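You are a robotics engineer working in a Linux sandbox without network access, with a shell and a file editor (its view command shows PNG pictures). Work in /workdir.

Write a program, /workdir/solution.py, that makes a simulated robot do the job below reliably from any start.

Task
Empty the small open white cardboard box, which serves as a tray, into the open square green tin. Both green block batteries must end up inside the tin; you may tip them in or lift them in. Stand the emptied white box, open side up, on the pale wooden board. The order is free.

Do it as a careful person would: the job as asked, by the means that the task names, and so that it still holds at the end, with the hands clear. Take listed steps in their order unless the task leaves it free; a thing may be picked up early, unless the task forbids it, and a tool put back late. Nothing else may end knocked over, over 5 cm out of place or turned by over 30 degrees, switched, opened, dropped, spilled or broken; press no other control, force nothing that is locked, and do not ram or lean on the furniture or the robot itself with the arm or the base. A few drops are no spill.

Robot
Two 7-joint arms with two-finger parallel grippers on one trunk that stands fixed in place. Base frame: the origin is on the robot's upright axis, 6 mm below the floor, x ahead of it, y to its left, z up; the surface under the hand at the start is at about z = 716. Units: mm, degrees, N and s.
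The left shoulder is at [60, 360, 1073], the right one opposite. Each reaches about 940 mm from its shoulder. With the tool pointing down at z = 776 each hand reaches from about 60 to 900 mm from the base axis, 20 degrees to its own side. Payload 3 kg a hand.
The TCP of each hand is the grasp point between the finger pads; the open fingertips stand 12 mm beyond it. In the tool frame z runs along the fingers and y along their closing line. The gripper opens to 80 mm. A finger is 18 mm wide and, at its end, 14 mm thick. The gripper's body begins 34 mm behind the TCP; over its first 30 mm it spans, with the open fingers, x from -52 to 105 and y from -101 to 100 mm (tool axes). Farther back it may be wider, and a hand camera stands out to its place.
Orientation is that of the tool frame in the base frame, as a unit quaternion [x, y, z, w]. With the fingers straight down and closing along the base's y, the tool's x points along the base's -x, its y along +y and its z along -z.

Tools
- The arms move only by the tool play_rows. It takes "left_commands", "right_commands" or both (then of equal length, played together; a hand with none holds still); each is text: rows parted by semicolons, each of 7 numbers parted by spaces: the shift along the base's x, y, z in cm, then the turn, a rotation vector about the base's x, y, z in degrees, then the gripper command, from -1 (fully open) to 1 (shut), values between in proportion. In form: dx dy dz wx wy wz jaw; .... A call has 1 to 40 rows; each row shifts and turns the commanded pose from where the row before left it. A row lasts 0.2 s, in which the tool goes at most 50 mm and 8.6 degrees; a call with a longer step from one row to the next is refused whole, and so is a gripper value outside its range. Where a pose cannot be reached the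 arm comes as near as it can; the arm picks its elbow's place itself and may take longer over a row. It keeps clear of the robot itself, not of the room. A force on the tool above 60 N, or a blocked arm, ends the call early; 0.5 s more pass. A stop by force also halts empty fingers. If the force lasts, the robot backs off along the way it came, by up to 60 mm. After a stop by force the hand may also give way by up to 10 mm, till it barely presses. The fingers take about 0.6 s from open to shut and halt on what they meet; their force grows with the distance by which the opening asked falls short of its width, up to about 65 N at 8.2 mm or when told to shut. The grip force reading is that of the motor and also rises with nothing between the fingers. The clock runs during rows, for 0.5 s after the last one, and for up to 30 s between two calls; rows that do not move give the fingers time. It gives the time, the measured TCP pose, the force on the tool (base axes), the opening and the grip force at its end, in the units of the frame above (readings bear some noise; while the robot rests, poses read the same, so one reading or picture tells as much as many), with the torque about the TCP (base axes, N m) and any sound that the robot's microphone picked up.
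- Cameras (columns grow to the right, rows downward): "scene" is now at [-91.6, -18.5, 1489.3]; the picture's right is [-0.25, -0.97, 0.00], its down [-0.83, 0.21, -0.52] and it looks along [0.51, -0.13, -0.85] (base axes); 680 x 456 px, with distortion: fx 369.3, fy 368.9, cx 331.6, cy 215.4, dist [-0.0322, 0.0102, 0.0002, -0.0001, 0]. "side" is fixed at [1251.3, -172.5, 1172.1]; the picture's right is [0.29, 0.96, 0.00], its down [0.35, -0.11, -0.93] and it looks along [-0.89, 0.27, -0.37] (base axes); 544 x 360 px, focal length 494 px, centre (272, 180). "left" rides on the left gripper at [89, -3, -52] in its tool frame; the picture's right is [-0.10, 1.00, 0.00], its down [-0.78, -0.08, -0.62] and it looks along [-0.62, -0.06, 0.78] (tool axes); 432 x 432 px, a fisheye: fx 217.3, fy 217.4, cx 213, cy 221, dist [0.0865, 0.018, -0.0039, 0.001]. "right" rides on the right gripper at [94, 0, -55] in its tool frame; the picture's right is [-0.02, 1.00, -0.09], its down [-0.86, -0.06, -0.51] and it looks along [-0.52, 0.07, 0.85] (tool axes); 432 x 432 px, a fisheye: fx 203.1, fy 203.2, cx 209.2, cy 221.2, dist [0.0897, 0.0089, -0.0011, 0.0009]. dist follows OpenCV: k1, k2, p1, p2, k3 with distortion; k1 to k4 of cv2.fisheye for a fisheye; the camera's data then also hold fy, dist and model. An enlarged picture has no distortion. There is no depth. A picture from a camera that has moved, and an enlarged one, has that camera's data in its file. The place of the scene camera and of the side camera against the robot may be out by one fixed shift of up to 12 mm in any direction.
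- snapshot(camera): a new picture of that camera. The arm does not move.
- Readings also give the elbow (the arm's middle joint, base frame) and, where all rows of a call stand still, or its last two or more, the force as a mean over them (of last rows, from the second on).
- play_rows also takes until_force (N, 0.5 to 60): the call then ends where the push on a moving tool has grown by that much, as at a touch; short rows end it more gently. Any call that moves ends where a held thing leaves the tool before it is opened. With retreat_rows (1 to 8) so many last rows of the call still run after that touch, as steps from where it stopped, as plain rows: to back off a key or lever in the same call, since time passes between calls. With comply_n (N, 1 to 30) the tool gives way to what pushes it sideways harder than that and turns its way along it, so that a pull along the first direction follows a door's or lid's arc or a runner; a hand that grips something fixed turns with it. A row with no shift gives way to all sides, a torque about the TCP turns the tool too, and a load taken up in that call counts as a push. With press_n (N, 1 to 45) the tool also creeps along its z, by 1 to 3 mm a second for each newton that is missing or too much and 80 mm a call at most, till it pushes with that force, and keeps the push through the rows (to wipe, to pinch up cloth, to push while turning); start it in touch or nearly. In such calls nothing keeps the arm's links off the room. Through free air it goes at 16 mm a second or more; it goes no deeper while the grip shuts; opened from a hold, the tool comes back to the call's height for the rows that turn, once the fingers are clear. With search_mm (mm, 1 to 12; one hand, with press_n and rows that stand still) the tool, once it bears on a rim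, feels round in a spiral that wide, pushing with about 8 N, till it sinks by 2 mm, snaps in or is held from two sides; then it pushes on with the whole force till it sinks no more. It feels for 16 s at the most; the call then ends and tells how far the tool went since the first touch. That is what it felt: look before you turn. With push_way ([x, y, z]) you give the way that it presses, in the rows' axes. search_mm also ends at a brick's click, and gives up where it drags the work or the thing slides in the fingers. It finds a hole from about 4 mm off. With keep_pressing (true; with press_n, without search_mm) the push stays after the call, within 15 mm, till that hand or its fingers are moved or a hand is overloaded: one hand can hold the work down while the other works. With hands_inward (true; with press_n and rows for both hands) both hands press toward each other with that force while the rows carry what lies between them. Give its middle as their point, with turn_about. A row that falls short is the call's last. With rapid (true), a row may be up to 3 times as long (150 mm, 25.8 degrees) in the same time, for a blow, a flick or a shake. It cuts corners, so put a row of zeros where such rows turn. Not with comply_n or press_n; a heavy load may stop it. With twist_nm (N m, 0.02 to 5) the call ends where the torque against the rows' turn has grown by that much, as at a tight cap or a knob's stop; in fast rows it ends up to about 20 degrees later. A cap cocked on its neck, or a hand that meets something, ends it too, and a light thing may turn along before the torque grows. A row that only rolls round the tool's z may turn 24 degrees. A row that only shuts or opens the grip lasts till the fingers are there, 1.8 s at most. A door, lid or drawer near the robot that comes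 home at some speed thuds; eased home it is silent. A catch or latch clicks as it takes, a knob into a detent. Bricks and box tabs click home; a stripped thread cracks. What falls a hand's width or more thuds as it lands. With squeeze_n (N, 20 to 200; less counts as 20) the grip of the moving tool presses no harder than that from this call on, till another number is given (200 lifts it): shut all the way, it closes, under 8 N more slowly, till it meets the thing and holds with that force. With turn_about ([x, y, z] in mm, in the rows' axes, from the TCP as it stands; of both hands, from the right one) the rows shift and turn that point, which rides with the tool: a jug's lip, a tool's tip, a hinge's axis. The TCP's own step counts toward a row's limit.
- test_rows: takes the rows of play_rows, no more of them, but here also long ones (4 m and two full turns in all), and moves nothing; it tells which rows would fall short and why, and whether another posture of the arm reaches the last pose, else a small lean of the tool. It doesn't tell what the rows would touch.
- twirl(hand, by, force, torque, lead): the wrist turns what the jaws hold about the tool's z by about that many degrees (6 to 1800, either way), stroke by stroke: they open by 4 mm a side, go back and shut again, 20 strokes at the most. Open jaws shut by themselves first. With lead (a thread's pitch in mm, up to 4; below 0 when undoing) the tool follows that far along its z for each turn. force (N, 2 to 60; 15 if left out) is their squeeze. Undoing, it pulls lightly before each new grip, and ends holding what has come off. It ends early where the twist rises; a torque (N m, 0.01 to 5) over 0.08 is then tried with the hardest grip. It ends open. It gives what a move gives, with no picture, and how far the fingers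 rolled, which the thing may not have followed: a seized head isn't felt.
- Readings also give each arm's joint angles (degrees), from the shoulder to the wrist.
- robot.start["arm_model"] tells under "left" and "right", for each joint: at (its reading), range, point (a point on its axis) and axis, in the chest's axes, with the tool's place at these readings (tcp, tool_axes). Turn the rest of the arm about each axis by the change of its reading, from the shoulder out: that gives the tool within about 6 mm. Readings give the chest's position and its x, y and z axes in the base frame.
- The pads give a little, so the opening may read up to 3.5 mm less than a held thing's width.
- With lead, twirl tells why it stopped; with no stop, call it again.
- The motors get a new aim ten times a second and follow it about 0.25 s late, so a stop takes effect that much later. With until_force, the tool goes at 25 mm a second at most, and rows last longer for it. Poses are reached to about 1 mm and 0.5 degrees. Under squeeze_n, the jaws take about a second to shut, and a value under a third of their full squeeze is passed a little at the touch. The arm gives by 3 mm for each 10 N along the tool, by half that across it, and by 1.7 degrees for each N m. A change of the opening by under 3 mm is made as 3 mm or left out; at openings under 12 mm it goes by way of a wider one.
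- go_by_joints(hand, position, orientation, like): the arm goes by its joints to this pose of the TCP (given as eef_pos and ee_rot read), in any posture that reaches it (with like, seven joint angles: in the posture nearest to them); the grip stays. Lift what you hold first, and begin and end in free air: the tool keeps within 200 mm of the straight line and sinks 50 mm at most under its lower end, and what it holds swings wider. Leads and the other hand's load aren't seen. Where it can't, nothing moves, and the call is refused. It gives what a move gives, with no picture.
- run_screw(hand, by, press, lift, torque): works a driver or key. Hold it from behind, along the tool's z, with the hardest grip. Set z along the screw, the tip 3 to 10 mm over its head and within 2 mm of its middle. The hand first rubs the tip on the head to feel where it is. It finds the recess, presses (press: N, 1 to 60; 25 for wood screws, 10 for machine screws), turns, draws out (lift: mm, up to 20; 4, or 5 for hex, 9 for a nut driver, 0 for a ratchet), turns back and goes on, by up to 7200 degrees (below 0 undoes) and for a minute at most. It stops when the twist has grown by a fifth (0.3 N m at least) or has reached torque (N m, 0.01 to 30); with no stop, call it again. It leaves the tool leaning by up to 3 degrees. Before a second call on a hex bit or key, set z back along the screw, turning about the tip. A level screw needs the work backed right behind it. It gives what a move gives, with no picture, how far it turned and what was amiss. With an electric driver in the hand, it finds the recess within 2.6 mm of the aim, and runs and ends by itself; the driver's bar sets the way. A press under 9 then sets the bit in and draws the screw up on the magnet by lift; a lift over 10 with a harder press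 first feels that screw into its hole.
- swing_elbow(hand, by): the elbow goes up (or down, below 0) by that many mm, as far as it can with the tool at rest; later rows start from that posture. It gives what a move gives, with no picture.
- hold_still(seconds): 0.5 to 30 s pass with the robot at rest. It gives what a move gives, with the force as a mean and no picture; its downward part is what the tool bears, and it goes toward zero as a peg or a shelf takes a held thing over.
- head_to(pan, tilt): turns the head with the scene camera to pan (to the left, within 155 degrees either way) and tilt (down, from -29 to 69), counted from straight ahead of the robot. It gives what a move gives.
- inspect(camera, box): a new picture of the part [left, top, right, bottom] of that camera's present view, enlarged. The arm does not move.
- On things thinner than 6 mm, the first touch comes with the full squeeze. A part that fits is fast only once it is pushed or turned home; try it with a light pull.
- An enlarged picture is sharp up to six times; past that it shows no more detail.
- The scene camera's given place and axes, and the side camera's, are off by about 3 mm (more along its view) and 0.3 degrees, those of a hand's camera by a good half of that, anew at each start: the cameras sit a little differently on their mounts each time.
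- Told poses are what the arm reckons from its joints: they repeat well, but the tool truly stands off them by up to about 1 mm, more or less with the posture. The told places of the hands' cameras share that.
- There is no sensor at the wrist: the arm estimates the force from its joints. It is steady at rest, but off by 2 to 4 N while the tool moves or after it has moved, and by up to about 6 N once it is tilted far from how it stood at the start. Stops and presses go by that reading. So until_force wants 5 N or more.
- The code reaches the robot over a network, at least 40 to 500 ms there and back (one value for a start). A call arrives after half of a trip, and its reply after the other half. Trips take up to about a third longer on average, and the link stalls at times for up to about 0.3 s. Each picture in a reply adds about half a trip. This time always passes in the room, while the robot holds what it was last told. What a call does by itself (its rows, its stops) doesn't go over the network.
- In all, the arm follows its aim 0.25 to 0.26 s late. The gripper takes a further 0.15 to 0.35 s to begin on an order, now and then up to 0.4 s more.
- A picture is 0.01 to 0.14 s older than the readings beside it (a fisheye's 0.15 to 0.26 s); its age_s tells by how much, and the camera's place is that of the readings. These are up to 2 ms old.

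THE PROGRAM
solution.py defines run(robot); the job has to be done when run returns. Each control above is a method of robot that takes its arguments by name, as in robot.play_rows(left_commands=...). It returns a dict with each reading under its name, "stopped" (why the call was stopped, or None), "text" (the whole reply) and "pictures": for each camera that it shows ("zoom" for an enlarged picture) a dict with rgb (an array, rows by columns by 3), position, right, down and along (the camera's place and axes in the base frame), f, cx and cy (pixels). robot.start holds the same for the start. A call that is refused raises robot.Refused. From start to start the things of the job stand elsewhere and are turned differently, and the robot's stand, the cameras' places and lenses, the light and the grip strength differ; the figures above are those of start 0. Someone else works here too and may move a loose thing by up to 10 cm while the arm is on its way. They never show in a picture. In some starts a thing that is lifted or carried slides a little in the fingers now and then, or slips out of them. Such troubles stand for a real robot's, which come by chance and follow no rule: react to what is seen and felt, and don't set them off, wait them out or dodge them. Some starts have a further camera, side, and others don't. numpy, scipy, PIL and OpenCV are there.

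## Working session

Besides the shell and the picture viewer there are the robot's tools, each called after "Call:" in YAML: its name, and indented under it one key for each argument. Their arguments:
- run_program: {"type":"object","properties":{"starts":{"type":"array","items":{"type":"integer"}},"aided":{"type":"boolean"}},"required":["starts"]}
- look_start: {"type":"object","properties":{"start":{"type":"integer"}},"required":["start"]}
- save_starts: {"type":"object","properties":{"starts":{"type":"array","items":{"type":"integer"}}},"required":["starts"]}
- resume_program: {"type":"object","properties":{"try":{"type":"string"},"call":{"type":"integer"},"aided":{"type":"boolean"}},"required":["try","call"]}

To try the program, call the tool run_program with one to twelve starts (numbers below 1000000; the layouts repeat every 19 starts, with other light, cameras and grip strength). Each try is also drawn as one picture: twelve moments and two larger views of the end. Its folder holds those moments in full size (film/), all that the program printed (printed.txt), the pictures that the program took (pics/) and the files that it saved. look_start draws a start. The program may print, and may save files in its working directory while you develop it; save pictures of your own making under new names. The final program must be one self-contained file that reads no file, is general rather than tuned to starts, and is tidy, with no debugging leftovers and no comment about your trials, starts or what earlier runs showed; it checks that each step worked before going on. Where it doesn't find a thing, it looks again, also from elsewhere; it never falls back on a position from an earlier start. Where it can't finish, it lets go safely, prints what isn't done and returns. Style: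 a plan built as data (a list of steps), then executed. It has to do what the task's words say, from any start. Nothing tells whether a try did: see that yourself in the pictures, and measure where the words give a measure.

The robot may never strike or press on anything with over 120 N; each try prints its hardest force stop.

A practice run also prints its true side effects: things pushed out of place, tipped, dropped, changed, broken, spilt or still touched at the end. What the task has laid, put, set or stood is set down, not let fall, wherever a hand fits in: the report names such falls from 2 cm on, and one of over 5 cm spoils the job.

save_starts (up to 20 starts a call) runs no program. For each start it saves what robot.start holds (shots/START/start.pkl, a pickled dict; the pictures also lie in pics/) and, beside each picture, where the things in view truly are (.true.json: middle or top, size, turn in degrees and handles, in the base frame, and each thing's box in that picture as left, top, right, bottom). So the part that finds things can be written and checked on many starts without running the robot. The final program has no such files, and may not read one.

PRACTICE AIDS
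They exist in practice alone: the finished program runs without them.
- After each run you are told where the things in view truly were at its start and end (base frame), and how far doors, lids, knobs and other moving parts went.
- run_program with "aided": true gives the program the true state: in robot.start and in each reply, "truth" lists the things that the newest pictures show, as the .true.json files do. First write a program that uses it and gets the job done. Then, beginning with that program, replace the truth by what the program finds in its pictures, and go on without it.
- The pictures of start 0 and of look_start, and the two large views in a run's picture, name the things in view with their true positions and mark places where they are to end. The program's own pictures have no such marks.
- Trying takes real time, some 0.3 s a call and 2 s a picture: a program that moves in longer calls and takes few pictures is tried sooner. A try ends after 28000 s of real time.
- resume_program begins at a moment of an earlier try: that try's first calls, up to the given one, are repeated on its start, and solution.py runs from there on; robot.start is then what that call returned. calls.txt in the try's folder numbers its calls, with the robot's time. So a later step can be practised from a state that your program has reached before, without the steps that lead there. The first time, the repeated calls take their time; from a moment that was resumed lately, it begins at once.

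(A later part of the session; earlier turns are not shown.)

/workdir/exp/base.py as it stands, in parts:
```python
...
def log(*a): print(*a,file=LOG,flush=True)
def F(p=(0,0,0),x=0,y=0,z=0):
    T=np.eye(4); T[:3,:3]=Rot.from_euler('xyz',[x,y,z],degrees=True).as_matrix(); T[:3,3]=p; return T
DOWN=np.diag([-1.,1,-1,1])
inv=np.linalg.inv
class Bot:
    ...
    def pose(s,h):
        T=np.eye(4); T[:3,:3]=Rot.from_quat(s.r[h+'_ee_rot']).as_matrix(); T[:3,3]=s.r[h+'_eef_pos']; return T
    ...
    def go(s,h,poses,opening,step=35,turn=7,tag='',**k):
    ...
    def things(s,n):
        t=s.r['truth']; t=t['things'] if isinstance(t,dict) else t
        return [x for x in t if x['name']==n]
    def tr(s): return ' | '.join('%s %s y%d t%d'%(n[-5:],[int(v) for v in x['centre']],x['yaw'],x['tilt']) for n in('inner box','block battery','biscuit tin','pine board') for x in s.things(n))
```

```bash
cd /workdir; cut -c1-170 runs/006_start7/log.txt | sed -n 10,60p; for s in 2 3 4 5 6 8 9 10 11 12 13; do echo "== $s"; grep -A1 -E "^(lift|pour100|pour105|pour110|pour115)" runs/006_start$s/log.txt | grep "r box" | sed -e 's/ | board.*//' -e 's/ttery//g' -e 's/ y-\?[0-9]*//g' -e 's/  */ /g' | sed -n 2,5p; done
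```

```text
shut t 10.9 err [-0.  0.  0.] open 2.0 63.3 F [-0.5, -0.5, 1.6] q [ 32.  48. -11. 100. -24.  28.  94.] None {}
       r box [739, 132, 731] y-132 t0 | ttery [756, 152, 728] y-132 t0 | ttery [721, 113, 728] y-132 t0 | t tin [581, -45, 728] y-136 t0 | board [459, -186, 711] y-37 t0
lift t 13.5 err [-0.  1. -0.] open 2.0 63.1 F [-0.8, -0.7, 0.1] q [ 32.  38. -10. 104. -22.  34.  90.] None {}
       r box [738, 134, 811] y-132 t1 | ttery [755, 153, 808] y-132 t1 | ttery [720, 114, 808] y-132 t1 | t tin [581, -45, 728] y-136 t0 | board [459, -186, 711] y-37 t0
every row is in reach
pour0 t 17.8 err [-1. -1. -1.] open 1.8 63.3 F [0.1, 0.6, -0.2] q [ 75.  49. -29.  89.   6.  57. 119.] None {}
       r box [550, -127, 770] y-110 t38 | ttery [586, -104, 739] y-110 t38 | ttery [557, -90, 736] y160 t38 | t tin [473, -193, 728] y-129 t0 | board [378, -291, 711] y-3
pour30 t 19.8 err [1. 1. 0.] open 1.8 62.8 F [0.0, 0.1, -0.4] q [ 63.  35. -20. 104.  30.  42.  94.] None {}
       r box [545, -143, 807] y-110 t68 | ttery [573, -139, 764] y-110 t68 | ttery [544, -126, 760] y160 t68 | t tin [473, -194, 728] y-129 t0 | board [377, -292, 711] y-
pour60 t 22.1 err [-0. -1. -0.] open 1.8 63.1 F [2.4, -1.2, -0.6] q [ 41.  31.  -4. 109.  63.  46.  60.] None {}
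       r box [546, -139, 834] y69 t98 | ttery [567, -156, 789] y69 t98 | ttery [537, -145, 785] y160 t98 | t tin [468, -201, 728] y-129 t0 | board [372, -299, 711] y-39 t
pour90 t 24.4 err [0. 0. 0.] open 1.8 63.0 F [4.5, -0.6, 1.4] q [ 23.  38.   2. 108.  81.  70.  36.] None {}
       r box [557, -108, 845] y70 t128 | ttery [655, -89, 714] y-139 t90 | ttery [568, -28, 710] y15 t90 | t tin [468, -201, 728] y-129 t0 | board [372, -299, 711] y-39 t
pour100 t 25.6 err [-0.  0. -1.] open 1.8 63.2 F [3.0, -0.7, -0.7] q [ 19.  43.   2. 106.  85.  80.  32.] None {}
       r box [562, -93, 849] y70 t138 | ttery [655, -89, 714] y-139 t90 | ttery [568, -28, 710] y15 t90 | t tin [468, -201, 728] y-129 t0 | board [372, -299, 711] y-39 t0
pour105 t 26.7 err [-0.  0.  0.] open 1.8 63.0 F [7.0, -1.2, 1.5] q [ 17.  45.   3. 104.  85.  84.  30.] None {}
       r box [566, -85, 846] y70 t139 | ttery [655, -89, 714] y-139 t90 | ttery [568, -28, 710] y15 t90 | t tin [468, -201, 728] y-129 t0 | board [372, -299, 711] y-39 t0
pour110 t 28.0 err [-0. -0.  0.] open 1.8 63.2 F [4.4, -1.5, 3.7] q [ 14.  49.   4. 102.  86.  89.  29.] None {}
       r box [568, -79, 848] y70 t144 | ttery [655, -89, 714] y-139 t90 | ttery [568, -28, 710] y15 t90 | t tin [468, -201, 728] y-129 t0 | board [372, -299, 711] y-39 t0
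pour115 t 29.1 err [ 0.  0. -0.] open 1.8 62.8 F [3.6, -1.2, -0.1] q [ 12.  52.   5. 100.  86.  94.  28.] None {}
       r box [571, -70, 849] y70 t149 | ttery [655, -89, 714] y-139 t90 | ttery [568, -28, 710] y15 t90 | t tin [468, -201, 728] y-129 t0 | board [372, -299, 711] y-39 t0
pour120 t 30.1 err [-1. -1. -0.] open 1.8 63.0 F [4.8, -2.0, 2.0] q [10. 55.  6. 99. 87. 98. 28.] None {}
       r box [574, -63, 851] y70 t154 | ttery [655, -89, 714] y-139 t90 | ttery [568, -28, 710] y15 t90 | t tin [468, -201, 728] y-129 t0 | board [372, -299, 711] y-39 t0
pour125 t 31.4 err [ 1.  1. -0.] open 1.8 63.5 F [5.9, -3.4, 3.0] q [  8.  57.   7.  96.  87. 102.  28.] None {}
       r box [577, -54, 862] y70 t159 | ttery [655, -89, 714] y-139 t90 | ttery [568, -28, 710] y15 t90 | t tin [468, -201, 728] y-129 t0 | board [372, -299, 711] y-39 t0
pour130 t 32.5 err [-1.  0. -0.] open 1.8 63.4 F [5.6, -4.2, 3.8] q [  6.  59.   8.  96.  87. 106.  28.] None {}
       r box [579, -46, 877] y70 t164 | ttery [655, -89, 714] y-139 t90 | ttery [568, -28, 710] y15 t90 | t tin [468, -201, 728] y-129 t0 | board [372, -299, 711] y-39 t0
pour135 t 33.5 err [ 1.  0. -0.] open 1.8 62.7 F [3.3, -3.2, 2.6] q [  4.  60.  10.  95.  88. 110.  29.] None {}
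       r box [583, -38, 896] y70 t169 | ttery [655, -89, 714] y-139 t90 | ttery [568, -28, 710] y15 t90 | t tin [468, -201, 728] y-129 t0 | board [372, -299, 711] y-39 t0
unpour t 38.9 err [-0. -1.  0.] open 1.8 63.0 F [-0.6, -0.3, 0.8] q [ 79.  50. -34.  90.  11.  57. 116.] None {}
       r box [553, -121, 774] y-110 t32 | ttery [655, -89, 714] y-139 t90 | ttery [568, -28, 710] y15 t90 | t tin [468, -201, 728] y-129 t0 | board [372, -299, 711] y-39 
carry t 42.1 err [-1. -0. -0.] open 1.8 63.1 F [0.1, 1.5, 1.1] q [ 95.  48. -28.  92.   1.  45.  94.] None {'heard': 'thud'}
       r box [359, -302, 771] y-159 t30 | ttery [655, -89, 714] y-139 t90 | ttery [568, -28, 710] y15 t90 | t tin [261, -388, 321] y88 t109
set t 43.7 err [-0. -0. 41.] open 1.8 63.0 F [-1.1, -0.2, 3.2] q [ 94.  50. -28.  92.   1.  44.  94.] stopped in row 5 (left hand): the force on the tool changed by as mu
       r box [359, -303, 758] y-160 t30 | ttery [655, -89, 714] y-139 t90 | ttery [568, -28, 710] y15 t90 | t tin [472, -361, 19] y151 t0
open t 45.0 err [-0.  0.  0.] open 19.8 0.1 F [-1.8, -0.3, 2.8] q [ 94.  50. -28.  92.   1.  44.  94.] None {}
       r box [353, -305, 731] y-160 t0 | ttery [655, -89, 714] y-139 t90 | ttery [568, -28, 710] y15 t90 | t tin [472, -361, 19] y151 t0
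up t 46.9 err [ 0.  1. -0.] open 19.8 0.0 F [-1.1, -0.4, 1.0] q [ 86.  40. -18.  93. -12.  49. 100.] None {}
       r box [353, -305, 731] y-160 t0 | ttery [655, -89, 714] y-139 t90 | ttery [568, -28, 710] y15 t90 | t tin [472, -361, 19] y151 t0
== 2
 r box [547, -25, 827] t100 | [543, -35, 782] t100 | [542, -30, 807] t100 | t tin [554, -6, 732] t0
 r box [549, -20, 826] t105 | [543, -34, 782] t105 | [543, -27, 806] t105 | t tin [554, -6, 732] t0
 r box [551, -14, 824] t110 | [575, 39, 719] t90 | [553, 46, 738] t55 | t tin [562, 8, 733] t0
 r box [552, -9, 824] t115 | [578, 38, 719] t90 | [548, 44, 732] t64 | t tin [562, 8, 732] t0
== 3
 r box [643, 98, 938] t101 | [636, 87, 888] t101 | [653, 145, 849] t170 | t tin [652, 122, 830] t0
 r box [645, 104, 937] t105 | [651, 127, 877] t107 | [671, 208, 815] t90 | t tin [677, 176, 830] t0
 r box [647, 111, 935] t110 | [666, 168, 831] t180 | [671, 208, 815] t90 | t tin [677, 176, 830] t0
 r box [649, 116, 935] t115 | [666, 168, 831] t180 | [672, 209, 815] t90 | t tin [677, 176, 830] t0
== 4
 r box [574, -47, 845] t100 | [572, -59, 800] t100 | [571, -54, 825] t100 | t tin [583, -26, 753] t0
 r box [576, -42, 844] t105 | [572, -56, 799] t105 | [607, 21, 757] t138 | t tin [583, -7, 753] t0
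 r box [578, -37, 843] t110 | [596, 20, 752] t100 | [628, 24, 741] t90 | t tin [589, 7, 753] t0
 r box [580, -31, 843] t115 | [592, 25, 745] t90 | [628, 23, 741] t90 | t tin [589, 6, 753] t0
== 5
 r box [541, -16, 947] t100 | [531, -24, 895] t100 | [560, -35, 890] t100 | t tin [551, 9, 840] t0
 r box [543, -10, 946] t105 | [557, 77, 832] t88 | [620, 40, 828] t93 | t tin [574, 26, 840] t0
 r box [547, -2, 944] t109 | [584, 109, 830] t90 | [639, 48, 825] t90 | t tin [589, 35, 840] t0
 r box [548, 3, 945] t115 | [584, 109, 830] t90 | [639, 48, 825] t90 | t tin [589, 35, 840] t0
== 6
 r box [719, -77, 867] t100 | [719, -89, 821] t100 | [694, -81, 817] t100 | t tin [729, -55, 769] t0
 r box [722, -72, 866] t105 | [771, -39, 770] t116 | [726, -9, 762] t91 | t tin [730, -54, 769] t0
 r box [724, -66, 864] t110 | [768, -61, 755] t90 | [723, -9, 759] t90 | t tin [730, -55, 769] t0
 r box [726, -60, 864] t115 | [768, -61, 755] t90 | [723, -9, 759] t90 | t tin [730, -55, 769] t0
== 8
 r box [579, -14, 826] t100 | [574, -24, 782] t100 | [581, -22, 806] t100 | t tin [588, 7, 731] t0
 r box [582, -9, 824] t104 | [576, -22, 781] t104 | [583, -18, 805] t104 | t tin [588, 7, 731] t0
 r box [584, -3, 824] t110 | [577, -20, 782] t110 | [620, 35, 736] t147 | t tin [588, 8, 731] t0
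 r box [585, 2, 824] t114 | [552, 55, 730] t102 | [616, -2, 722] t90 | t tin [588, 9, 731] t0
== 9
 r box [531, -86, 940] t100 | [526, -98, 889] t100 | [526, -93, 917] t100 | t tin [542, -62, 835] t0
 r box [535, -80, 939] t105 | [529, -95, 890] t105 | [530, -88, 917] t105 | t tin [542, -62, 835] t0
 r box [538, -73, 938] t110 | [589, -33, 829] t92 | [533, 5, 824] t91 | t tin [548, -34, 835] t0
 r box [539, -68, 938] t115 | [595, -36, 827] t90 | [532, 5, 822] t90 | t tin [548, -35, 835] t0
== 10
 r box [556, -12, 938] t100 | [546, -20, 888] t100 | [574, -32, 884] t100 | t tin [565, 10, 830] t0
 r box [558, -7, 936] t105 | [567, 35, 859] t134 | [587, 1, 874] t105 | t tin [565, 10, 830] t0
 r box [562, 0, 936] t110 | [565, 68, 831] t180 | [578, 27, 815] t90 | t tin [567, 13, 830] t0
 r box [563, 7, 936] t115 | [565, 68, 831] t180 | [578, 27, 815] t90 | t tin [567, 13, 830] t0
== 11
 r box [685, -104, 823] t100 | [680, -114, 778] t100 | [677, -108, 803] t100 | t tin [693, -82, 730] t0
 r box [687, -98, 824] t105 | [702, -55, 734] t149 | [705, -33, 747] t148 | t tin [693, -82, 730] t0
 r box [688, -93, 821] t110 | [715, -94, 718] t90 | [697, -9, 722] t90 | t tin [704, -64, 730] t0
 r box [691, -88, 821] t115 | [715, -94, 718] t90 | [697, -9, 722] t90 | t tin [704, -64, 730] t0
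== 12
 r box [627, -31, 926] t100 | [623, -42, 876] t100 | [624, -37, 903] t100 | t tin [636, -7, 821] t0
 r box [629, -25, 924] t105 | [624, -41, 875] t105 | [626, 47, 822] t117 | t tin [634, -5, 821] t0
 r box [631, -18, 922] t110 | [624, -38, 875] t110 | [638, 54, 813] t90 | t tin [634, -4, 821] t0
 r box [633, -13, 923] t115 | [625, -36, 878] t115 | [638, 54, 813] t90 | t tin [634, -4, 821] t0
== 13
 r box [553, -54, 832] t100 | [548, -64, 787] t100 | [580, 19, 749] t90 | t tin [565, -21, 734] t0
 r box [556, -49, 829] t105 | [573, 2, 725] t95 | [595, 45, 724] t90 | t tin [575, -3, 734] t0
 r box [558, -44, 828] t110 | [574, 4, 724] t90 | [595, 45, 724] t90 | t tin [575, -3, 734] t0
 r box [560, -39, 828] t115 | [574, 4, 724] t90 | [595, 45, 724] t90 | t tin [575, -3, 734] t0
```

```bash
cd /workdir; cat > exp/lift.py <<'E'
def run(robot):
    b=Bot(robot); h='left'
    log(b.tr())
    b.go('right',[F((380,-480,1100))@DOWN],80,tag='park')
    def box():
        t=b.things('inner box')[0]; return F((*t['centre'][:2],t['foot_top_z'][0]),z=(t['yaw']+60)%180-60),t['size']
    def piecewise(T,opening,tag,n=3):
        A=b.pose(h)
        for k in range(1,n+1):
            M=np.eye(4); M[:3,3]=A[:3,3]+(T[:3,3]-A[:3,3])*k/n
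            M[:3,:3]=Rot.from_rotvec(Rot.from_matrix(T[:3,:3]@A[:3,:3].T).as_rotvec()*k/n).as_matrix()@A[:3,:3]
            r=b.go(h,[M],opening,step=15,tag=tag+str(np.round(M[:3,3])))
            if r['stopped']:
                b.go(h,[b.pose(h)]*3,opening,tag='LOST'); print('LOST',tag,k,r['stopped']); robot.snapshot(camera='scene'); robot.snapshot(camera=h); return False
        return True
    for attempt in range(4):
        for k in range(2):
            B,(L,W,H)=box()
            G=F((0,W/2-1,H-10),y=-15)@DOWN
            b.go(h,[F((0,0,50))@B@G],20,tag='hover')
        b.go(h,[B@G],20,step=10,tag='down',until_force=10)
        if np.abs(box()[0]-B).max()>3: b.go(h,[F((0,0,50))@B@G],20,tag='back'); continue
        b.go(h,[b.pose(h)]*2,0,tag='shut')
        t=b.things('pine board')[0]
        P=F((*t['centre'][:2],t['foot_top_z'][1]),z=-20)
        if not(piecewise(F((0,0,95))@B@G,0,'lift') and piecewise(F((0,0,75))@P@G,0,'carry',4)):
            b.go(h,[F((0,0,50))@b.pose(h)],20,tag='lost');continue
        b.go(h,[F((0,0,10))@P@G],0,step=15,tag='lower')
        b.go(h,[F((0,0,-5))@P@G],0,step=5,tag='set',until_force=6)
        b.go(h,[b.pose(h)]*2,20,tag='open')
        b.go(h,[F((0,0,60))@P@G],20,step=20,tag='up')
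        break
    for attempt in range(4):
        tin=b.things('biscuit tin')[0]
        todo=[t for t in b.things('block battery') if np.linalg.norm(np.subtract(t['centre'],tin['centre'])[:2])>75]
        if not todo: break
        t=todo[0]
        if t['tilt']>10: print('TOPPLED',t); break
        yaw=(t['yaw']+120)%180-120
        A=F((*t['centre'][:2],t['foot_top_z'][1]-3-1),z=yaw)@F(y=-10)@DOWN
        b.go(h,[F((0,0,50))@A],28,tag='hover')
        b.go(h,[A],28,step=10,tag='down',until_force=10)
        b.go(h,[b.pose(h)]*2,0,tag='shut')
        P=F((*tin['centre'][:2],A[2,3]+2),z=yaw)@F((22 if len(todo)==2 else -22,0,0),y=-10)@DOWN
        if not(piecewise(F((0,0,80))@A,0,'lift') and piecewise(F((0,0,78))@P,0,'carry')):
            b.go(h,[F((0,0,50))@b.pose(h)],20,tag='lost');continue
        b.go(h,[F((0,0,12))@P],0,step=15,tag='lower')
        b.go(h,[F((0,0,-8))@P],0,step=5,tag='set',until_force=6)
        b.go(h,[b.pose(h)]*2,32,tag='open')
        b.go(h,[F((0,0,70))@P],32,step=20,tag='up')
E
cat exp/base.py exp/lift.py > solution.py
```

```text
(no output)
```

Call:
run_program:
  starts: [7,14,15,16,17,18,19,20]
  aided: true

```text
start 7: the program ran to its end; ended at 109 s after 68 calls; force stops 0; side effects: none; picture: runs/007_start7/film.png
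truly, at the start (base frame, mm): block battery middle [756.0, 152.0, 728.0], turned -132.0 degrees; biscuit tin middle [581.0, -45.0, 728.0], turned -136.0 degrees; block battery middle [721.0, 113.0, 728.0], turned -132.0 degrees; inner box middle [739.0, 132.0, 731.0], turned -132.0 degrees; pine board top top [459.0, -186.0, 721.0], turned -37.0 degrees; glass plate middle [714.0, -160.0, 706.0], turned -128.0 degrees; pine board middle [459.0, -186.0, 711.0], turned -37.0 degrees; biscuit tin lid middle [842.0, -294.0, 709.0], turned -165.0 degrees; granite tile middle [710.0, -446.0, 709.0], turned -143.0 degrees; sound meter hold button middle [883.0, -122.0, 727.0], slid to -0.0 (shut 0.0, open 1.0); sound meter power button middle [899.0, -106.0, 727.0], slid to -0.0 (shut 0.0, open 1.0); sound meter middle [910.0, -133.0, 715.0], turned -136.0 degrees; spray bottle trigger middle [891.0, -557.0, 906.0], turned to -0.0 degrees (shut 0.0, open 20.0)
truly, at the end (base frame, mm): block battery middle [494.0, -157.0, 747.0], turned 152.0 degrees; biscuit tin middle [581.0, -45.0, 728.0], turned -136.0 degrees; block battery middle [442.0, -139.0, 747.0], turned 162.0 degrees; inner box middle [486.0, -132.0, 750.0], turned 160.0 degrees; pine board top top [459.0, -186.0, 721.0], turned -37.0 degrees; glass plate middle [714.0, -160.0, 706.0], turned -128.0 degrees; pine board middle [459.0, -186.0, 711.0], turned -37.0 degrees; sound meter hold button middle [883.0, -122.0, 727.0], slid to -0.0 (shut 0.0, open 1.0); sound meter power button middle [899.0, -106.0, 727.0], slid to -0.0 (shut 0.0, open 1.0); sound meter middle [910.0, -133.0, 715.0], turned -136.0 degrees; biscuit tin lid middle [842.0, -294.0, 709.0], turned -165.0 degrees; speaker carton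 middle [404.0, -807.0, 938.0], turned -127.0 degrees; black speaker middle [1002.0, 20.0, 726.0], turned -117.0 degrees; granite tile middle [710.0, -446.0, 709.0], turned -143.0 degrees; speaker carton middle [426.0, -842.0, 1333.0], turned -132.0 degrees; speaker carton middle [497.0, -873.0, 938.0], turned -133.0 degrees
truly, parts that move: sound meter hold button slides from 0 (shut) to 1 (open) mm: -0 at the start, -0 to -0 on the way, -0 at the end; sound meter power button slides from 0 (shut) to 1 (open) mm: -0 at the start, -0 to -0 on the way, -0 at the end; spray bottle trigger turns from 0 (shut) to 20 (open) degrees: -0 at the start, -0 to -0 on the way, -0 at the end

start 14: the program ran to its end; ended at 78 s after 42 calls; force stops 0; side effects: none; picture: runs/007_start14/film.png
truly, at the start (base frame, mm): block battery middle [823.0, 191.0, 851.0], turned -130.0 degrees; biscuit tin middle [646.0, -72.0, 850.0], turned 53.0 degrees; block battery middle [785.0, 144.0, 851.0], turned -130.0 degrees; inner box middle [804.0, 168.0, 855.0], turned -130.0 degrees; pine board top top [515.0, -225.0, 842.0], turned -34.0 degrees; pine board middle [515.0, -225.0, 832.0], turned -34.0 degrees; glass plate middle [793.0, -217.0, 825.0], turned -120.0 degrees
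truly, at the end (base frame, mm): block battery middle [677.0, -77.0, 851.0], turned 165.0 degrees; biscuit tin middle [646.0, -72.0, 850.0], turned 53.0 degrees; block battery middle [627.0, -64.0, 851.0], turned 159.0 degrees; inner box middle [514.0, -224.0, 876.0], turned 160.0 degrees; pine board top top [515.0, -225.0, 842.0], turned -34.0 degrees; pine board middle [515.0, -225.0, 832.0], turned -34.0 degrees; glass plate middle [793.0, -217.0, 825.0], turned -120.0 degrees; sound meter middle [1019.0, -123.0, 835.0], turned -55.0 degrees; biscuit tin lid middle [932.0, -324.0, 829.0], turned -124.0 degrees

start 15: the program ran to its end; ended at 75 s after 42 calls; force stops 0; side effects: none; picture: runs/007_start15/film.png
truly, at the start (base frame, mm): block battery middle [784.0, 70.0, 726.0], turned -141.0 degrees; biscuit tin middle [628.0, -51.0, 725.0], turned 172.0 degrees; block battery middle [744.0, 37.0, 726.0], turned -141.0 degrees; inner box middle [764.0, 53.0, 729.0], turned -141.0 degrees; pine board top top [454.0, -233.0, 718.0], turned -33.0 degrees; glass plate middle [635.0, -255.0, 703.0], turned -147.0 degrees; pine board middle [454.0, -233.0, 709.0], turned -33.0 degrees; granite tile middle [659.0, -446.0, 707.0], turned -142.0 degrees; biscuit tin lid middle [796.0, -368.0, 706.0], turned -156.0 degrees; spray bottle trigger middle [729.0, -614.0, 895.0], turned to -0.0 degrees (shut 0.0, open 20.0); sound meter middle [885.0, -133.0, 712.0], turned -100.0 degrees
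truly, at the end (base frame, mm): block battery middle [647.0, -63.0, 726.0], turned 161.0 degrees; biscuit tin middle [628.0, -51.0, 725.0], turned 172.0 degrees; block battery middle [608.0, -44.0, 726.0], turned 164.0 degrees; inner box middle [454.0, -233.0, 748.0], turned 160.0 degrees; pine board top top [454.0, -233.0, 718.0], turned -33.0 degrees; glass plate middle [635.0, -255.0, 703.0], turned -147.0 degrees; pine board middle [454.0, -233.0, 709.0], turned -33.0 degrees; sound meter middle [885.0, -133.0, 712.0], turned -100.0 degrees; speaker carton middle [288.0, -823.0, 936.0], turned -136.0 degrees; biscuit tin lid middle [796.0, -368.0, 706.0], turned -156.0 degrees; black speaker middle [1007.0, -99.0, 724.0], turned -126.0 degrees; granite tile middle [659.0, -446.0, 707.0], turned -142.0 degrees; spray bottle trigger middle [729.0, -614.0, 895.0], turned to -0.0 degrees (shut 0.0, open 20.0)
truly, parts that move: spray bottle trigger turns from 0 (shut) to 20 (open) degrees: -0 at the start, -0 to -0 on the way, -0 at the end

start 16: the program ran to its end; ended at 70 s after 42 calls; force stops 0; side effects: none; picture: runs/007_start16/film.png
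truly, at the start (base frame, mm): block battery middle [787.0, 177.0, 840.0], turned -135.0 degrees; biscuit tin middle [637.0, 7.0, 837.0], turned 65.0 degrees; block battery middle [745.0, 135.0, 840.0], turned -135.0 degrees; inner box middle [766.0, 156.0, 843.0], turned -135.0 degrees; pine board top top [429.0, -213.0, 831.0], turned -46.0 degrees; glass plate middle [665.0, -239.0, 814.0], turned -139.0 degrees; pine board middle [429.0, -213.0, 820.0], turned -46.0 degrees
truly, at the end (base frame, mm): block battery middle [648.0, 9.0, 840.0], turned 125.0 degrees; biscuit tin middle [637.0, 7.0, 837.0], turned 65.0 degrees; block battery middle [616.0, 13.0, 840.0], turned 166.0 degrees; inner box middle [429.0, -213.0, 864.0], turned 160.0 degrees; pine board top top [429.0, -213.0, 831.0], turned -46.0 degrees; sound meter power button middle [857.0, -63.0, 839.0], slid to -0.0 (shut 0.0, open 1.0); glass plate middle [665.0, -239.0, 814.0], turned -139.0 degrees; sound meter hold button middle [867.0, -87.0, 839.0], slid to -0.0 (shut 0.0, open 1.0); sound meter middle [890.0, -63.0, 824.0], turned -67.0 degrees; pine board middle [429.0, -213.0, 820.0], turned -46.0 degrees; granite tile middle [663.0, -499.0, 818.0], turned -179.0 degrees; speaker carton middle [338.0, -888.0, 1075.0], turned -130.0 degrees; biscuit tin lid middle [858.0, -326.0, 817.0], turned -160.0 degrees
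truly, parts that move: sound meter power button slides from 0 (shut) to 1 (open) mm: -0 at the start, -0 to -0 on the way, -0 at the end; sound meter hold button slides from 0 (shut) to 1 (open) mm: -0 at the start, -0 to -0 on the way, -0 at the end

start 17: the program ran to its end; ended at 67 s after 42 calls; force stops 0; side effects: none; picture: runs/007_start17/film.png
truly, at the start (base frame, mm): block battery middle [799.0, 25.0, 732.0], turned -141.0 degrees; biscuit tin middle [591.0, -91.0, 729.0], turned -47.0 degrees; block battery middle [758.0, -8.0, 732.0], turned -141.0 degrees; inner box middle [778.0, 9.0, 735.0], turned -141.0 degrees; pine board top top [469.0, -282.0, 724.0], turned -63.0 degrees; pine board middle [469.0, -282.0, 715.0], turned -63.0 degrees; glass plate middle [661.0, -332.0, 710.0], turned -101.0 degrees
truly, at the end (base frame, mm): block battery middle [602.0, -92.0, 732.0], turned 152.0 degrees; biscuit tin middle [591.0, -91.0, 729.0], turned -47.0 degrees; block battery middle [568.0, -80.0, 732.0], turned 162.0 degrees; inner box middle [470.0, -282.0, 754.0], turned 160.0 degrees; pine board top top [469.0, -282.0, 724.0], turned -63.0 degrees; pine board middle [469.0, -282.0, 715.0], turned -63.0 degrees; glass plate middle [661.0, -332.0, 710.0], turned -101.0 degrees; sound meter hold button middle [890.0, -187.0, 731.0], slid to -0.0 (shut 0.0, open 1.0); sound meter power button middle [901.0, -167.0, 731.0], slid to -0.0 (shut 0.0, open 1.0); sound meter middle [919.0, -191.0, 718.0], turned -121.0 degrees; speaker carton middle [302.0, -873.0, 938.0], turned -136.0 degrees; biscuit tin lid middle [818.0, -430.0, 712.0], turned -177.0 degrees
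truly, parts that move: sound meter power button slides from 0 (shut) to 1 (open) mm: -0 at the start, -0 to -0 on the way, -0 at the end; sound meter hold button slides from 0 (shut) to 1 (open) mm: -0 at the start, -0 to -0 on the way, -0 at the end

start 18: the program ran to its end; ended at 78 s after 42 calls; force stops 0; side effects: none; picture: runs/007_start18/film.png
truly, at the start (base frame, mm): block battery middle [803.0, 10.0, 750.0], turned -142.0 degrees; biscuit tin middle [629.0, -78.0, 747.0], turned -166.0 degrees; block battery middle [761.0, -23.0, 750.0], turned -142.0 degrees; inner box middle [782.0, -7.0, 753.0], turned -142.0 degrees; pine board top top [444.0, -277.0, 742.0], turned -59.0 degrees; pine board middle [444.0, -277.0, 733.0], turned -59.0 degrees; glass plate middle [680.0, -280.0, 727.0], turned -149.0 degrees; sound meter hold button middle [823.0, -233.0, 749.0], slid to -0.0 (shut 0.0, open 1.0); sound meter power button middle [821.0, -210.0, 749.0], slid to -0.0 (shut 0.0, open 1.0)
truly, at the end (base frame, mm): block battery middle [645.0, -87.0, 750.0], turned 156.0 degrees; biscuit tin middle [629.0, -79.0, 747.0], turned -166.0 degrees; block battery middle [609.0, -69.0, 750.0], turned 160.0 degrees; inner box middle [444.0, -277.0, 772.0], turned 161.0 degrees; pine board top top [445.0, -277.0, 742.0], turned -60.0 degrees; glass plate middle [680.0, -280.0, 727.0], turned -149.0 degrees; sound meter power button middle [821.0, -210.0, 749.0], slid to -0.0 (shut 0.0, open 1.0); sound meter hold button middle [823.0, -233.0, 749.0], slid to -0.0 (shut 0.0, open 1.0); pine board middle [445.0, -277.0, 733.0], turned -60.0 degrees; sound meter middle [849.0, -219.0, 736.0], turned -85.0 degrees;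 biscuit tin lid middle [814.0, -441.0, 730.0], turned -103.0 degrees; speaker carton middle [284.0, -891.0, 962.0], turned -137.0 degrees; black speaker middle [1027.0, -165.0, 748.0], turned -127.0 degrees
truly, parts that move: sound meter hold button slides from 0 (shut) to 1 (open) mm: -0 at the start, -0 to -0 on the way, -0 at the end; sound meter power button slides from 0 (shut) to 1 (open) mm: -0 at the start, -0 to -0 on the way, -0 at the end

start 19: the program ran to its end; ended at 69 s after 42 calls; force stops 0; side effects: none; picture: runs/007_start19/film.png
truly, at the start (base frame, mm): block battery middle [773.0, 184.0, 742.0], turned -128.0 degrees; biscuit tin middle [595.0, 43.0, 739.0], turned -121.0 degrees; block battery middle [741.0, 143.0, 742.0], turned -128.0 degrees; inner box middle [757.0, 164.0, 745.0], turned -128.0 degrees; pine board top top [521.0, -182.0, 734.0], turned -38.0 degrees; pine board middle [521.0, -182.0, 725.0], turned -38.0 degrees; glass plate middle [719.0, -169.0, 719.0], turned -159.0 degrees
truly, at the end (base frame, mm): block battery middle [616.0, 1.0, 727.0], turned 172.0 degrees; biscuit tin middle [595.0, 43.0, 739.0], turned -121.0 degrees; block battery middle [577.0, 51.0, 742.0], turned 160.0 degrees; inner box middle [521.0, -185.0, 764.0], turned 160.0 degrees; pine board top top [522.0, -183.0, 734.0], turned -38.0 degrees; pine board middle [522.0, -183.0, 725.0], turned -38.0 degrees; glass plate middle [719.0, -169.0, 719.0], turned -159.0 degrees; sound meter middle [870.0, -18.0, 728.0], turned -64.0 degrees; speaker carton middle [490.0, -798.0, 948.0], turned -123.0 degrees

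start 20: the program ran to its end; ended at 68 s after 42 calls; force stops 0; side effects: none; picture: runs/007_start20/film.png
truly, at the start (base frame, mm): block battery middle [763.0, 159.0, 839.0], turned -136.0 degrees; biscuit tin middle [597.0, 10.0, 839.0], turned 43.0 degrees; block battery middle [721.0, 117.0, 839.0], turned -136.0 degrees; inner box middle [742.0, 138.0, 843.0], turned -136.0 degrees; pine board top top [405.0, -208.0, 830.0], turned -32.0 degrees; pine board middle [405.0, -208.0, 820.0], turned -32.0 degrees; glass plate middle [639.0, -222.0, 813.0], turned -130.0 degrees
truly, at the end (base frame, mm): block battery middle [639.0, -2.0, 828.0], turned -7.0 degrees; biscuit tin middle [600.0, 7.0, 839.0], turned 42.0 degrees; block battery middle [582.0, 13.0, 839.0], turned 154.0 degrees; inner box middle [404.0, -207.0, 864.0], turned 160.0 degrees; pine board top top [405.0, -208.0, 830.0], turned -32.0 degrees; sound meter power button middle [805.0, -68.0, 838.0], slid to -0.0 (shut 0.0, open 1.0); glass plate middle [639.0, -222.0, 813.0], turned -130.0 degrees; sound meter hold button middle [815.0, -92.0, 838.0], slid to -0.0 (shut 0.0, open 1.0); sound meter middle [839.0, -69.0, 823.0], turned -68.0 degrees; pine board middle [405.0, -208.0, 820.0], turned -32.0 degrees; granite tile middle [645.0, -547.0, 818.0], turned -146.0 degrees; speaker carton middle [300.0, -906.0, 1068.0], turned -131.0 degrees
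truly, parts that move: sound meter power button slides from 0 (shut) to 1 (open) mm: -0 at the start, -0 to -0 on the way, -0 at the end; sound meter hold button slides from 0 (shut) to 1 (open) mm: -0 at the start, -0 to -0 on the way, -0 at the end
```

```bash
cd /workdir; short(){ sed -e 's/ | board.*//' -e 's/ttery//g' -e 's/ q \[[^]]*\]//' -e 's/ err \[[^]]*\]//' -e 's/None {}//' -e 's/; the commanded.*//' -e 's/  */ /g' $1 | paste - - ; }; tail -n +2 runs/007_start7/log.txt > /tmp/l; short /tmp/l | sed -n 5,24p; for s in 19 20; do echo; tail -n +2 runs/007_start$s/log.txt > /tmp/l; short /tmp/l | sed -n '19,21p;27,30p;39,42p'; done
```

```text
shut t 12.6 open 2.0 62.6 F [-1.7, 0.4, 4.5] 	 r box [738, 133, 731] y-132 t0 | [756, 152, 728] y-132 t0 | [721, 113, 728] y-132 t0 | t tin [581, -45, 728] y-136 t0
lift[712. 156. 783.] t 13.9 open 2.0 62.5 F [0.8, 0.5, -0.4] 	 r box [738, 132, 763] y-132 t0 | [756, 151, 760] y-132 t0 | [721, 112, 760] y-132 t0 | t tin [581, -45, 728] y-136 t0
lift[712. 156. 814.] t 15.2 open 2.0 62.8 F [-0.6, -0.2, 0.4] 	 r box [739, 133, 795] y-132 t0 | [757, 152, 792] y-132 t0 | [722, 113, 793] y-132 t0 | t tin [581, -45, 728] y-136 t0
lift[712. 156. 846.] t 16.4 open 2.0 63.1 F [-1.7, 0.0, 0.1] 	 r box [738, 132, 827] y-132 t0 | [756, 151, 823] y-132 t0 | [721, 113, 824] y-132 t0 | t tin [581, -45, 728] y-136 t0
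carry[651. 79. 846.] t 18.5 open 2.0 63.2 F [-0.5, -0.1, 0.2] 	 r box [671, 49, 824] y-149 t1 | [693, 44, 821] y-158 t1 | [646, 16, 821] y-148 t1 | t tin [581, -45, 728] y-136 t0
carry[591. 2. 845.] t 20.6 open 2.0 63.4 F [-0.8, -0.8, -0.4] 	 r box [601, -32, 824] y-166 t0 | [621, -43, 821] y-175 t0 | [568, -56, 821] y-165 t0 | t tin [581, -45, 728] y-136 t0
carry[531. -75. 845.] t 22.7 open 2.0 63.4 F [-1.0, -1.1, -0.1] 	 r box [530, -111, 823] y177 t1 | [546, -127, 820] y168 t1 | [491, -124, 820] y178 t1 | t tin [581, -45, 728] y-136 t0
carry[ 471. -152. 845.] t 24.9 open 2.0 62.6 F [1.4, -0.1, 0.8] 	 r box [459, -186, 823] y160 t0 | [469, -207, 820] y151 t0 | [418, -188, 820] y161 t0 | t tin [581, -45, 728] y-136 t0
lower t 26.6 open 2.0 63.4 F [-1.8, -0.5, 0.5] 	 r box [460, -185, 758] y160 t0 | [470, -206, 755] y151 t0 | [419, -187, 754] y161 t0 | t tin [581, -45, 728] y-136 t0
set t 27.9 open 2.0 62.9 F [0.8, -0.7, 2.5] stopped in row 3 (left hand): the force on the tool changed by as much as was asked	 r box [459, -185, 750] y160 t0 | [469, -205, 748] y151 t0 | [418, -186, 747] y161 t0 | t tin [581, -45, 728] y-136 t0
open t 29.2 open 20.0 0.1 F [0.6, -2.0, 4.6] 	 r box [460, -185, 750] y160 t0 | [470, -205, 747] y151 t0 | [419, -186, 747] y161 t0 | t tin [581, -45, 728] y-136 t0
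up t 30.5 open 20.0 0.0 F [-1.5, 2.3, 1.7] 	 r box [460, -185, 750] y160 t0 | [470, -205, 747] y151 t0 | [419, -186, 747] y161 t0 | t tin [581, -45, 728] y-136 t0
hover t 32.1 open 28.0 0.1 F [1.7, 0.1, 1.3] 	 r box [460, -185, 750] y160 t0 | [470, -205, 747] y151 t0 | [419, -186, 747] y161 t0 | t tin [581, -45, 728] y-136 t0
down t 34.2 open 28.0 0.2 F [-0.8, 0.2, 2.4] stopped in row 5 (left hand): the force on the tool changed by as much as was asked	 r box [460, -186, 750] y160 t0 | [470, -206, 747] y150 t0 | [419, -187, 747] y161 t0 | t tin [581, -45, 728] y-136 t0
shut t 35.9 open 0.0 47.0 F [0.1, 0.7, 4.1] 	 r box [467, -172, 750] y160 t0 | [476, -193, 747] y151 t0 | [425, -175, 747] y162 t0 | t tin [581, -45, 728] y-136 t0
lift[ 470. -205. 810.] t 37.0 open 0.0 47.4 F [0.1, 0.3, 2.2] 	 r box [467, -171, 750] y160 t0 | [476, -193, 747] y151 t0 | [425, -175, 747] y162 t0 | t tin [581, -45, 728] y-136 t0
lift[ 470. -205. 828.] t 38.1 open 0.0 46.6 F [0.5, -1.3, 2.3] 	 r box [467, -171, 750] y160 t0 | [476, -193, 747] y151 t0 | [425, -175, 747] y162 t0 | t tin [581, -45, 728] y-136 t0
lift[ 470. -205. 846.] t 39.1 open 0.0 46.5 F [1.0, -1.2, 0.2] 	 r box [467, -171, 750] y160 t0 | [476, -193, 747] y151 t0 | [425, -175, 747] y162 t0 | t tin [581, -45, 728] y-136 t0
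carry[ 513. -155. 846.] t 40.8 open 0.0 47.1 F [-2.0, 0.9, 0.9] 	 r box [467, -171, 750] y160 t0 | [476, -193, 747] y151 t0 | [425, -175, 747] y162 t0 | t tin [581, -45, 728] y-136 t0
carry[ 557. -105. 846.] t 42.5 open 0.0 46.6 F [-0.2, -0.7, 2.0] 	 r box [467, -171, 750] y160 t0 | [476, -193, 747] y151 t0 | [425, -175, 747] y162 t0 | t tin [581, -45, 728] y-136 t0

shut t 34.9 open 15.4 45.0 F [0.8, 0.6, 0.3] 	 r box [521, -183, 764] y160 t0 | [546, -192, 761] y160 t0 | [496, -175, 761] y160 t0 | t tin [595, 43, 739] y-121 t0
lift[ 545. -192. 806.] t 35.9 open 15.4 44.9 F [1.2, 0.0, -0.5] 	 r box [521, -183, 764] y160 t0 | [546, -192, 787] y160 t0 | [496, -175, 761] y160 t0 | t tin [595, 43, 739] y-121 t0
lift[ 545. -192. 832.] t 36.8 open 15.4 44.6 F [0.6, -0.5, -1.4] 	 r box [521, -183, 764] y160 t0 | [546, -193, 814] y160 t0 | [496, -175, 761] y160 t0 | t tin [595, 43, 739] y-121 t0
set t 46.4 open 15.4 45.2 F [1.4, -1.0, -0.2] 	 r box [521, -183, 764] y160 t0 | [617, 36, 754] y160 t0 | [496, -175, 761] y160 t0 | t tin [595, 43, 739] y-121 t0
open t 47.6 open 32.4 0.0 F [1.3, -0.9, 0.1] 	 r box [521, -183, 764] y160 t0 | [616, 1, 727] y172 t90 | [496, -175, 761] y160 t0 | t tin [595, 43, 739] y-121 t0
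up t 48.9 open 32.4 0.1 F [0.7, -0.4, -1.3] 	 r box [521, -183, 764] y160 t0 | [616, 1, 727] y172 t90 | [496, -175, 761] y160 t0 | t tin [595, 43, 739] y-121 t0
hover t 50.9 open 28.5 0.0 F [1.3, 0.5, -0.5] 	 r box [521, -183, 764] y160 t0 | [616, 1, 727] y172 t90 | [496, -175, 761] y160 t0 | t tin [595, 43, 739] y-121 t0
lower t 64.8 open 15.4 44.9 F [1.0, 0.6, 0.8] 	 r box [521, -185, 764] y160 t0 | [616, 1, 727] y172 t90 | [575, 50, 775] y160 t1 | t tin [595, 43, 739] y-121 t0
set t 66.2 open 15.4 44.8 F [1.7, 0.1, 0.9] 	 r box [521, -185, 764] y160 t0 | [616, 1, 727] y172 t90 | [575, 50, 756] y160 t0 | t tin [595, 43, 739] y-121 t0
open t 67.5 open 31.5 0.1 F [1.8, 0.1, 1.0] 	 r box [521, -185, 764] y160 t0 | [616, 1, 727] y172 t90 | [577, 51, 742] y160 t0 | t tin [595, 43, 739] y-121 t0
up t 69.0 open 31.5 0.0 F [0.9, 0.1, -0.3] 	 r box [521, -185, 764] y160 t0 | [616, 1, 727] y172 t90 | [577, 51, 742] y160 t0 | t tin [595, 43, 739] y-121 t0

shut t 32.7 open 17.7 52.2 F [-1.4, 1.8, -0.2] 	 r box [404, -207, 864] y160 t0 | [432, -217, 860] y160 t0 | [376, -197, 860] y160 t0 | t tin [597, 10, 839] y43 t0
lift[ 432. -217. 909.] t 33.6 open 17.7 51.9 F [-1.0, 1.1, -1.5] 	 r box [404, -207, 864] y160 t0 | [432, -217, 887] y160 t0 | [376, -197, 860] y160 t0 | t tin [597, 10, 839] y43 t0
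lift[ 432. -217. 935.] t 34.6 open 17.7 51.9 F [-2.0, 1.0, -1.3] 	 r box [404, -207, 864] y160 t0 | [432, -218, 914] y160 t0 | [376, -197, 860] y160 t0 | t tin [597, 10, 839] y43 t0
set t 44.5 open 17.7 52.0 F [-1.9, 1.4, -0.1] 	 r box [404, -207, 864] y160 t0 | [618, 2, 854] y160 t0 | [376, -197, 860] y160 t0 | t tin [597, 10, 839] y43 t0
open t 45.9 open 31.6 0.1 F [-1.1, 1.8, 0.0] 	 r box [404, -207, 864] y160 t0 | [640, -2, 828] y-12 t90 | [376, -197, 860] y160 t0 | t tin [599, 7, 839] y42 t0
up t 47.4 open 31.6 0.1 F [-1.5, 0.6, 0.5] 	 r box [404, -207, 864] y160 t0 | [640, -2, 828] y-12 t90 | [376, -197, 860] y160 t0 | t tin [599, 7, 839] y42 t0
hover t 49.8 open 27.5 0.0 F [0.1, 3.1, 0.8] 	 r box [404, -207, 864] y160 t0 | [640, -2, 828] y-12 t90 | [376, -197, 860] y160 t0 | t tin [599, 7, 839] y42 t0
lower t 64.0 open 17.7 52.0 F [-1.5, 0.3, 0.3] 	 r box [404, -207, 864] y160 t0 | [640, -2, 828] y-12 t90 | [578, 13, 874] y160 t0 | t tin [599, 7, 839] y42 t0
set t 65.5 open 17.7 51.8 F [-1.3, 0.1, 0.2] 	 r box [404, -207, 864] y160 t0 | [640, -2, 828] y-12 t90 | [579, 15, 853] y160 t0 | t tin [599, 7, 839] y42 t0
open t 66.7 open 31.6 0.0 F [-1.5, 0.2, 0.1] 	 r box [404, -207, 864] y160 t0 | [639, -2, 828] y-7 t90 | [582, 13, 839] y154 t0 | t tin [600, 7, 839] y42 t0
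up t 68.0 open 31.6 0.1 F [-1.8, 1.8, -0.9] 	 r box [404, -207, 864] y160 t0 | [639, -2, 828] y-7 t90 | [582, 13, 839] y154 t0 | t tin [600, 7, 839] y42 t0
```

```bash
cd /workdir; cat > exp/lift2.py <<'E'
def run(robot):
    b=Bot(robot); h='left'
    log(b.tr())
    first={n:b.things(n)[0]['centre'] for n in('inner box','biscuit tin','pine board')}
    def moved(tag):
        for n,c in list(first.items()):
            if b.things(n) and np.linalg.norm(np.subtract(b.things(n)[0]['centre'],c))>6:
                print('MOVED',tag,n,c,b.things(n)[0]['centre']); first[n]=b.things(n)[0]['centre']
    b.go('right',[F((480,-380,1100))@DOWN],80,tag='park')
    def box():
        t=b.things('inner box')[0]; return F((*t['centre'][:2],t['foot_top_z'][0]),z=(t['yaw']+60)%180-60),t['size']
    def rel(name):
        T=inv(b.pose(h)); return min([(T@[*t['centre'],1])[:3] for t in b.things(name)],key=np.linalg.norm)
    def piecewise(T,name,tag,n=3):
        A=b.pose(h)
        for k in range(1,n+1):
            M=np.eye(4); M[:3,3]=A[:3,3]+(T[:3,3]-A[:3,3])*k/n
            M[:3,:3]=Rot.from_rotvec(Rot.from_matrix(T[:3,:3]@A[:3,:3].T).as_rotvec()*k/n).as_matrix()@A[:3,:3]
            r0=rel(name)
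            r=b.go(h,[M],0,step=15,tag=tag+str(np.round(M[:3,3])))
            if np.linalg.norm(rel(name)-r0)>2.5: print('SLID',name,tag,k,np.round(rel(name)-r0),r['left_opening'])
            if r['stopped']:
                b.go(h,[b.pose(h)]*3,0,tag='LOST'); print('LOST',tag,k,r['stopped'],b.tr()); robot.snapshot(camera='scene'); robot.snapshot(camera=h); return False
        return True
    for attempt in range(4):
        tin=b.things('biscuit tin')[0]
        todo=[t for t in b.things('block battery') if np.linalg.norm(np.subtract(t['centre'],tin['centre'])[:2])>75 and t['tilt']<10]
        if not todo: break
        t=min(todo,key=lambda t:t['centre'][0])
        yaw=(t['yaw']+120)%180-120
        A=F((*t['centre'][:2],t['foot_top_z'][1]-3-1),z=yaw)@F(y=-20)@DOWN
        b.go(h,[F((0,0,50))@A],28,tag='hover'); moved('hover')
        b.go(h,[A],28,step=10,tag='down',until_force=12); moved('down')
        b.go(h,[b.pose(h)]*2,0,tag='shut'); moved('shut')
        P=F((*tin['centre'][:2],A[2,3]),z=yaw)@F((22 if len(todo)==2 else -22,0,0),y=-20)@DOWN
        if not(piecewise(F((0,0,80))@A,'block battery','lift') and piecewise(F((0,0,80))@P,'block battery','carry')):
            b.go(h,[F((0,0,50))@b.pose(h)],20,tag='lost');continue
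        b.go(h,[F((0,0,12))@P],0,step=15,tag='lower'); moved('lower')
        b.go(h,[F((0,0,-8))@P],0,step=5,tag='set',until_force=10)
        b.go(h,[b.pose(h)]*2,32,tag='open')
        b.go(h,[F((0,0,70))@P],32,step=20,tag='up')
    for attempt in range(3):
        for k in range(2):
            B,(L,W,H)=box()
            G=F((0,W/2-1,H-10),y=-15)@DOWN
            b.go(h,[F((0,0,50))@B@G],20,tag='hover')
        b.go(h,[B@G],20,step=10,tag='down',until_force=12); moved('boxdown')
        if np.abs(box()[0]-B).max()>3: b.go(h,[F((0,0,50))@B@G],20,tag='back'); continue
        b.go(h,[b.pose(h)]*2,0,tag='shut')
        t=b.things('pine board')[0]
        P=F((*t['centre'][:2],t['foot_top_z'][1]),z=20)
        first.pop('inner box',0)
        if not(piecewise(F((0,0,95))@B@G,'inner box','lift') and piecewise(F((0,0,75))@P@G,'inner box','carry',4)):
            b.go(h,[F((0,0,50))@b.pose(h)],20,tag='lost');continue
        b.go(h,[F((0,0,10))@P@G],0,step=15,tag='lower');moved('boxlower')
        b.go(h,[F((0,0,-5))@P@G],0,step=5,tag='set',until_force=10)
        b.go(h,[b.pose(h)]*2,20,tag='open')
        b.go(h,[F((0,0,60))@P@G],20,step=20,tag='up')
        break
E
cat exp/base.py exp/lift2.py > solution.py
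```

```text
(no output)
```

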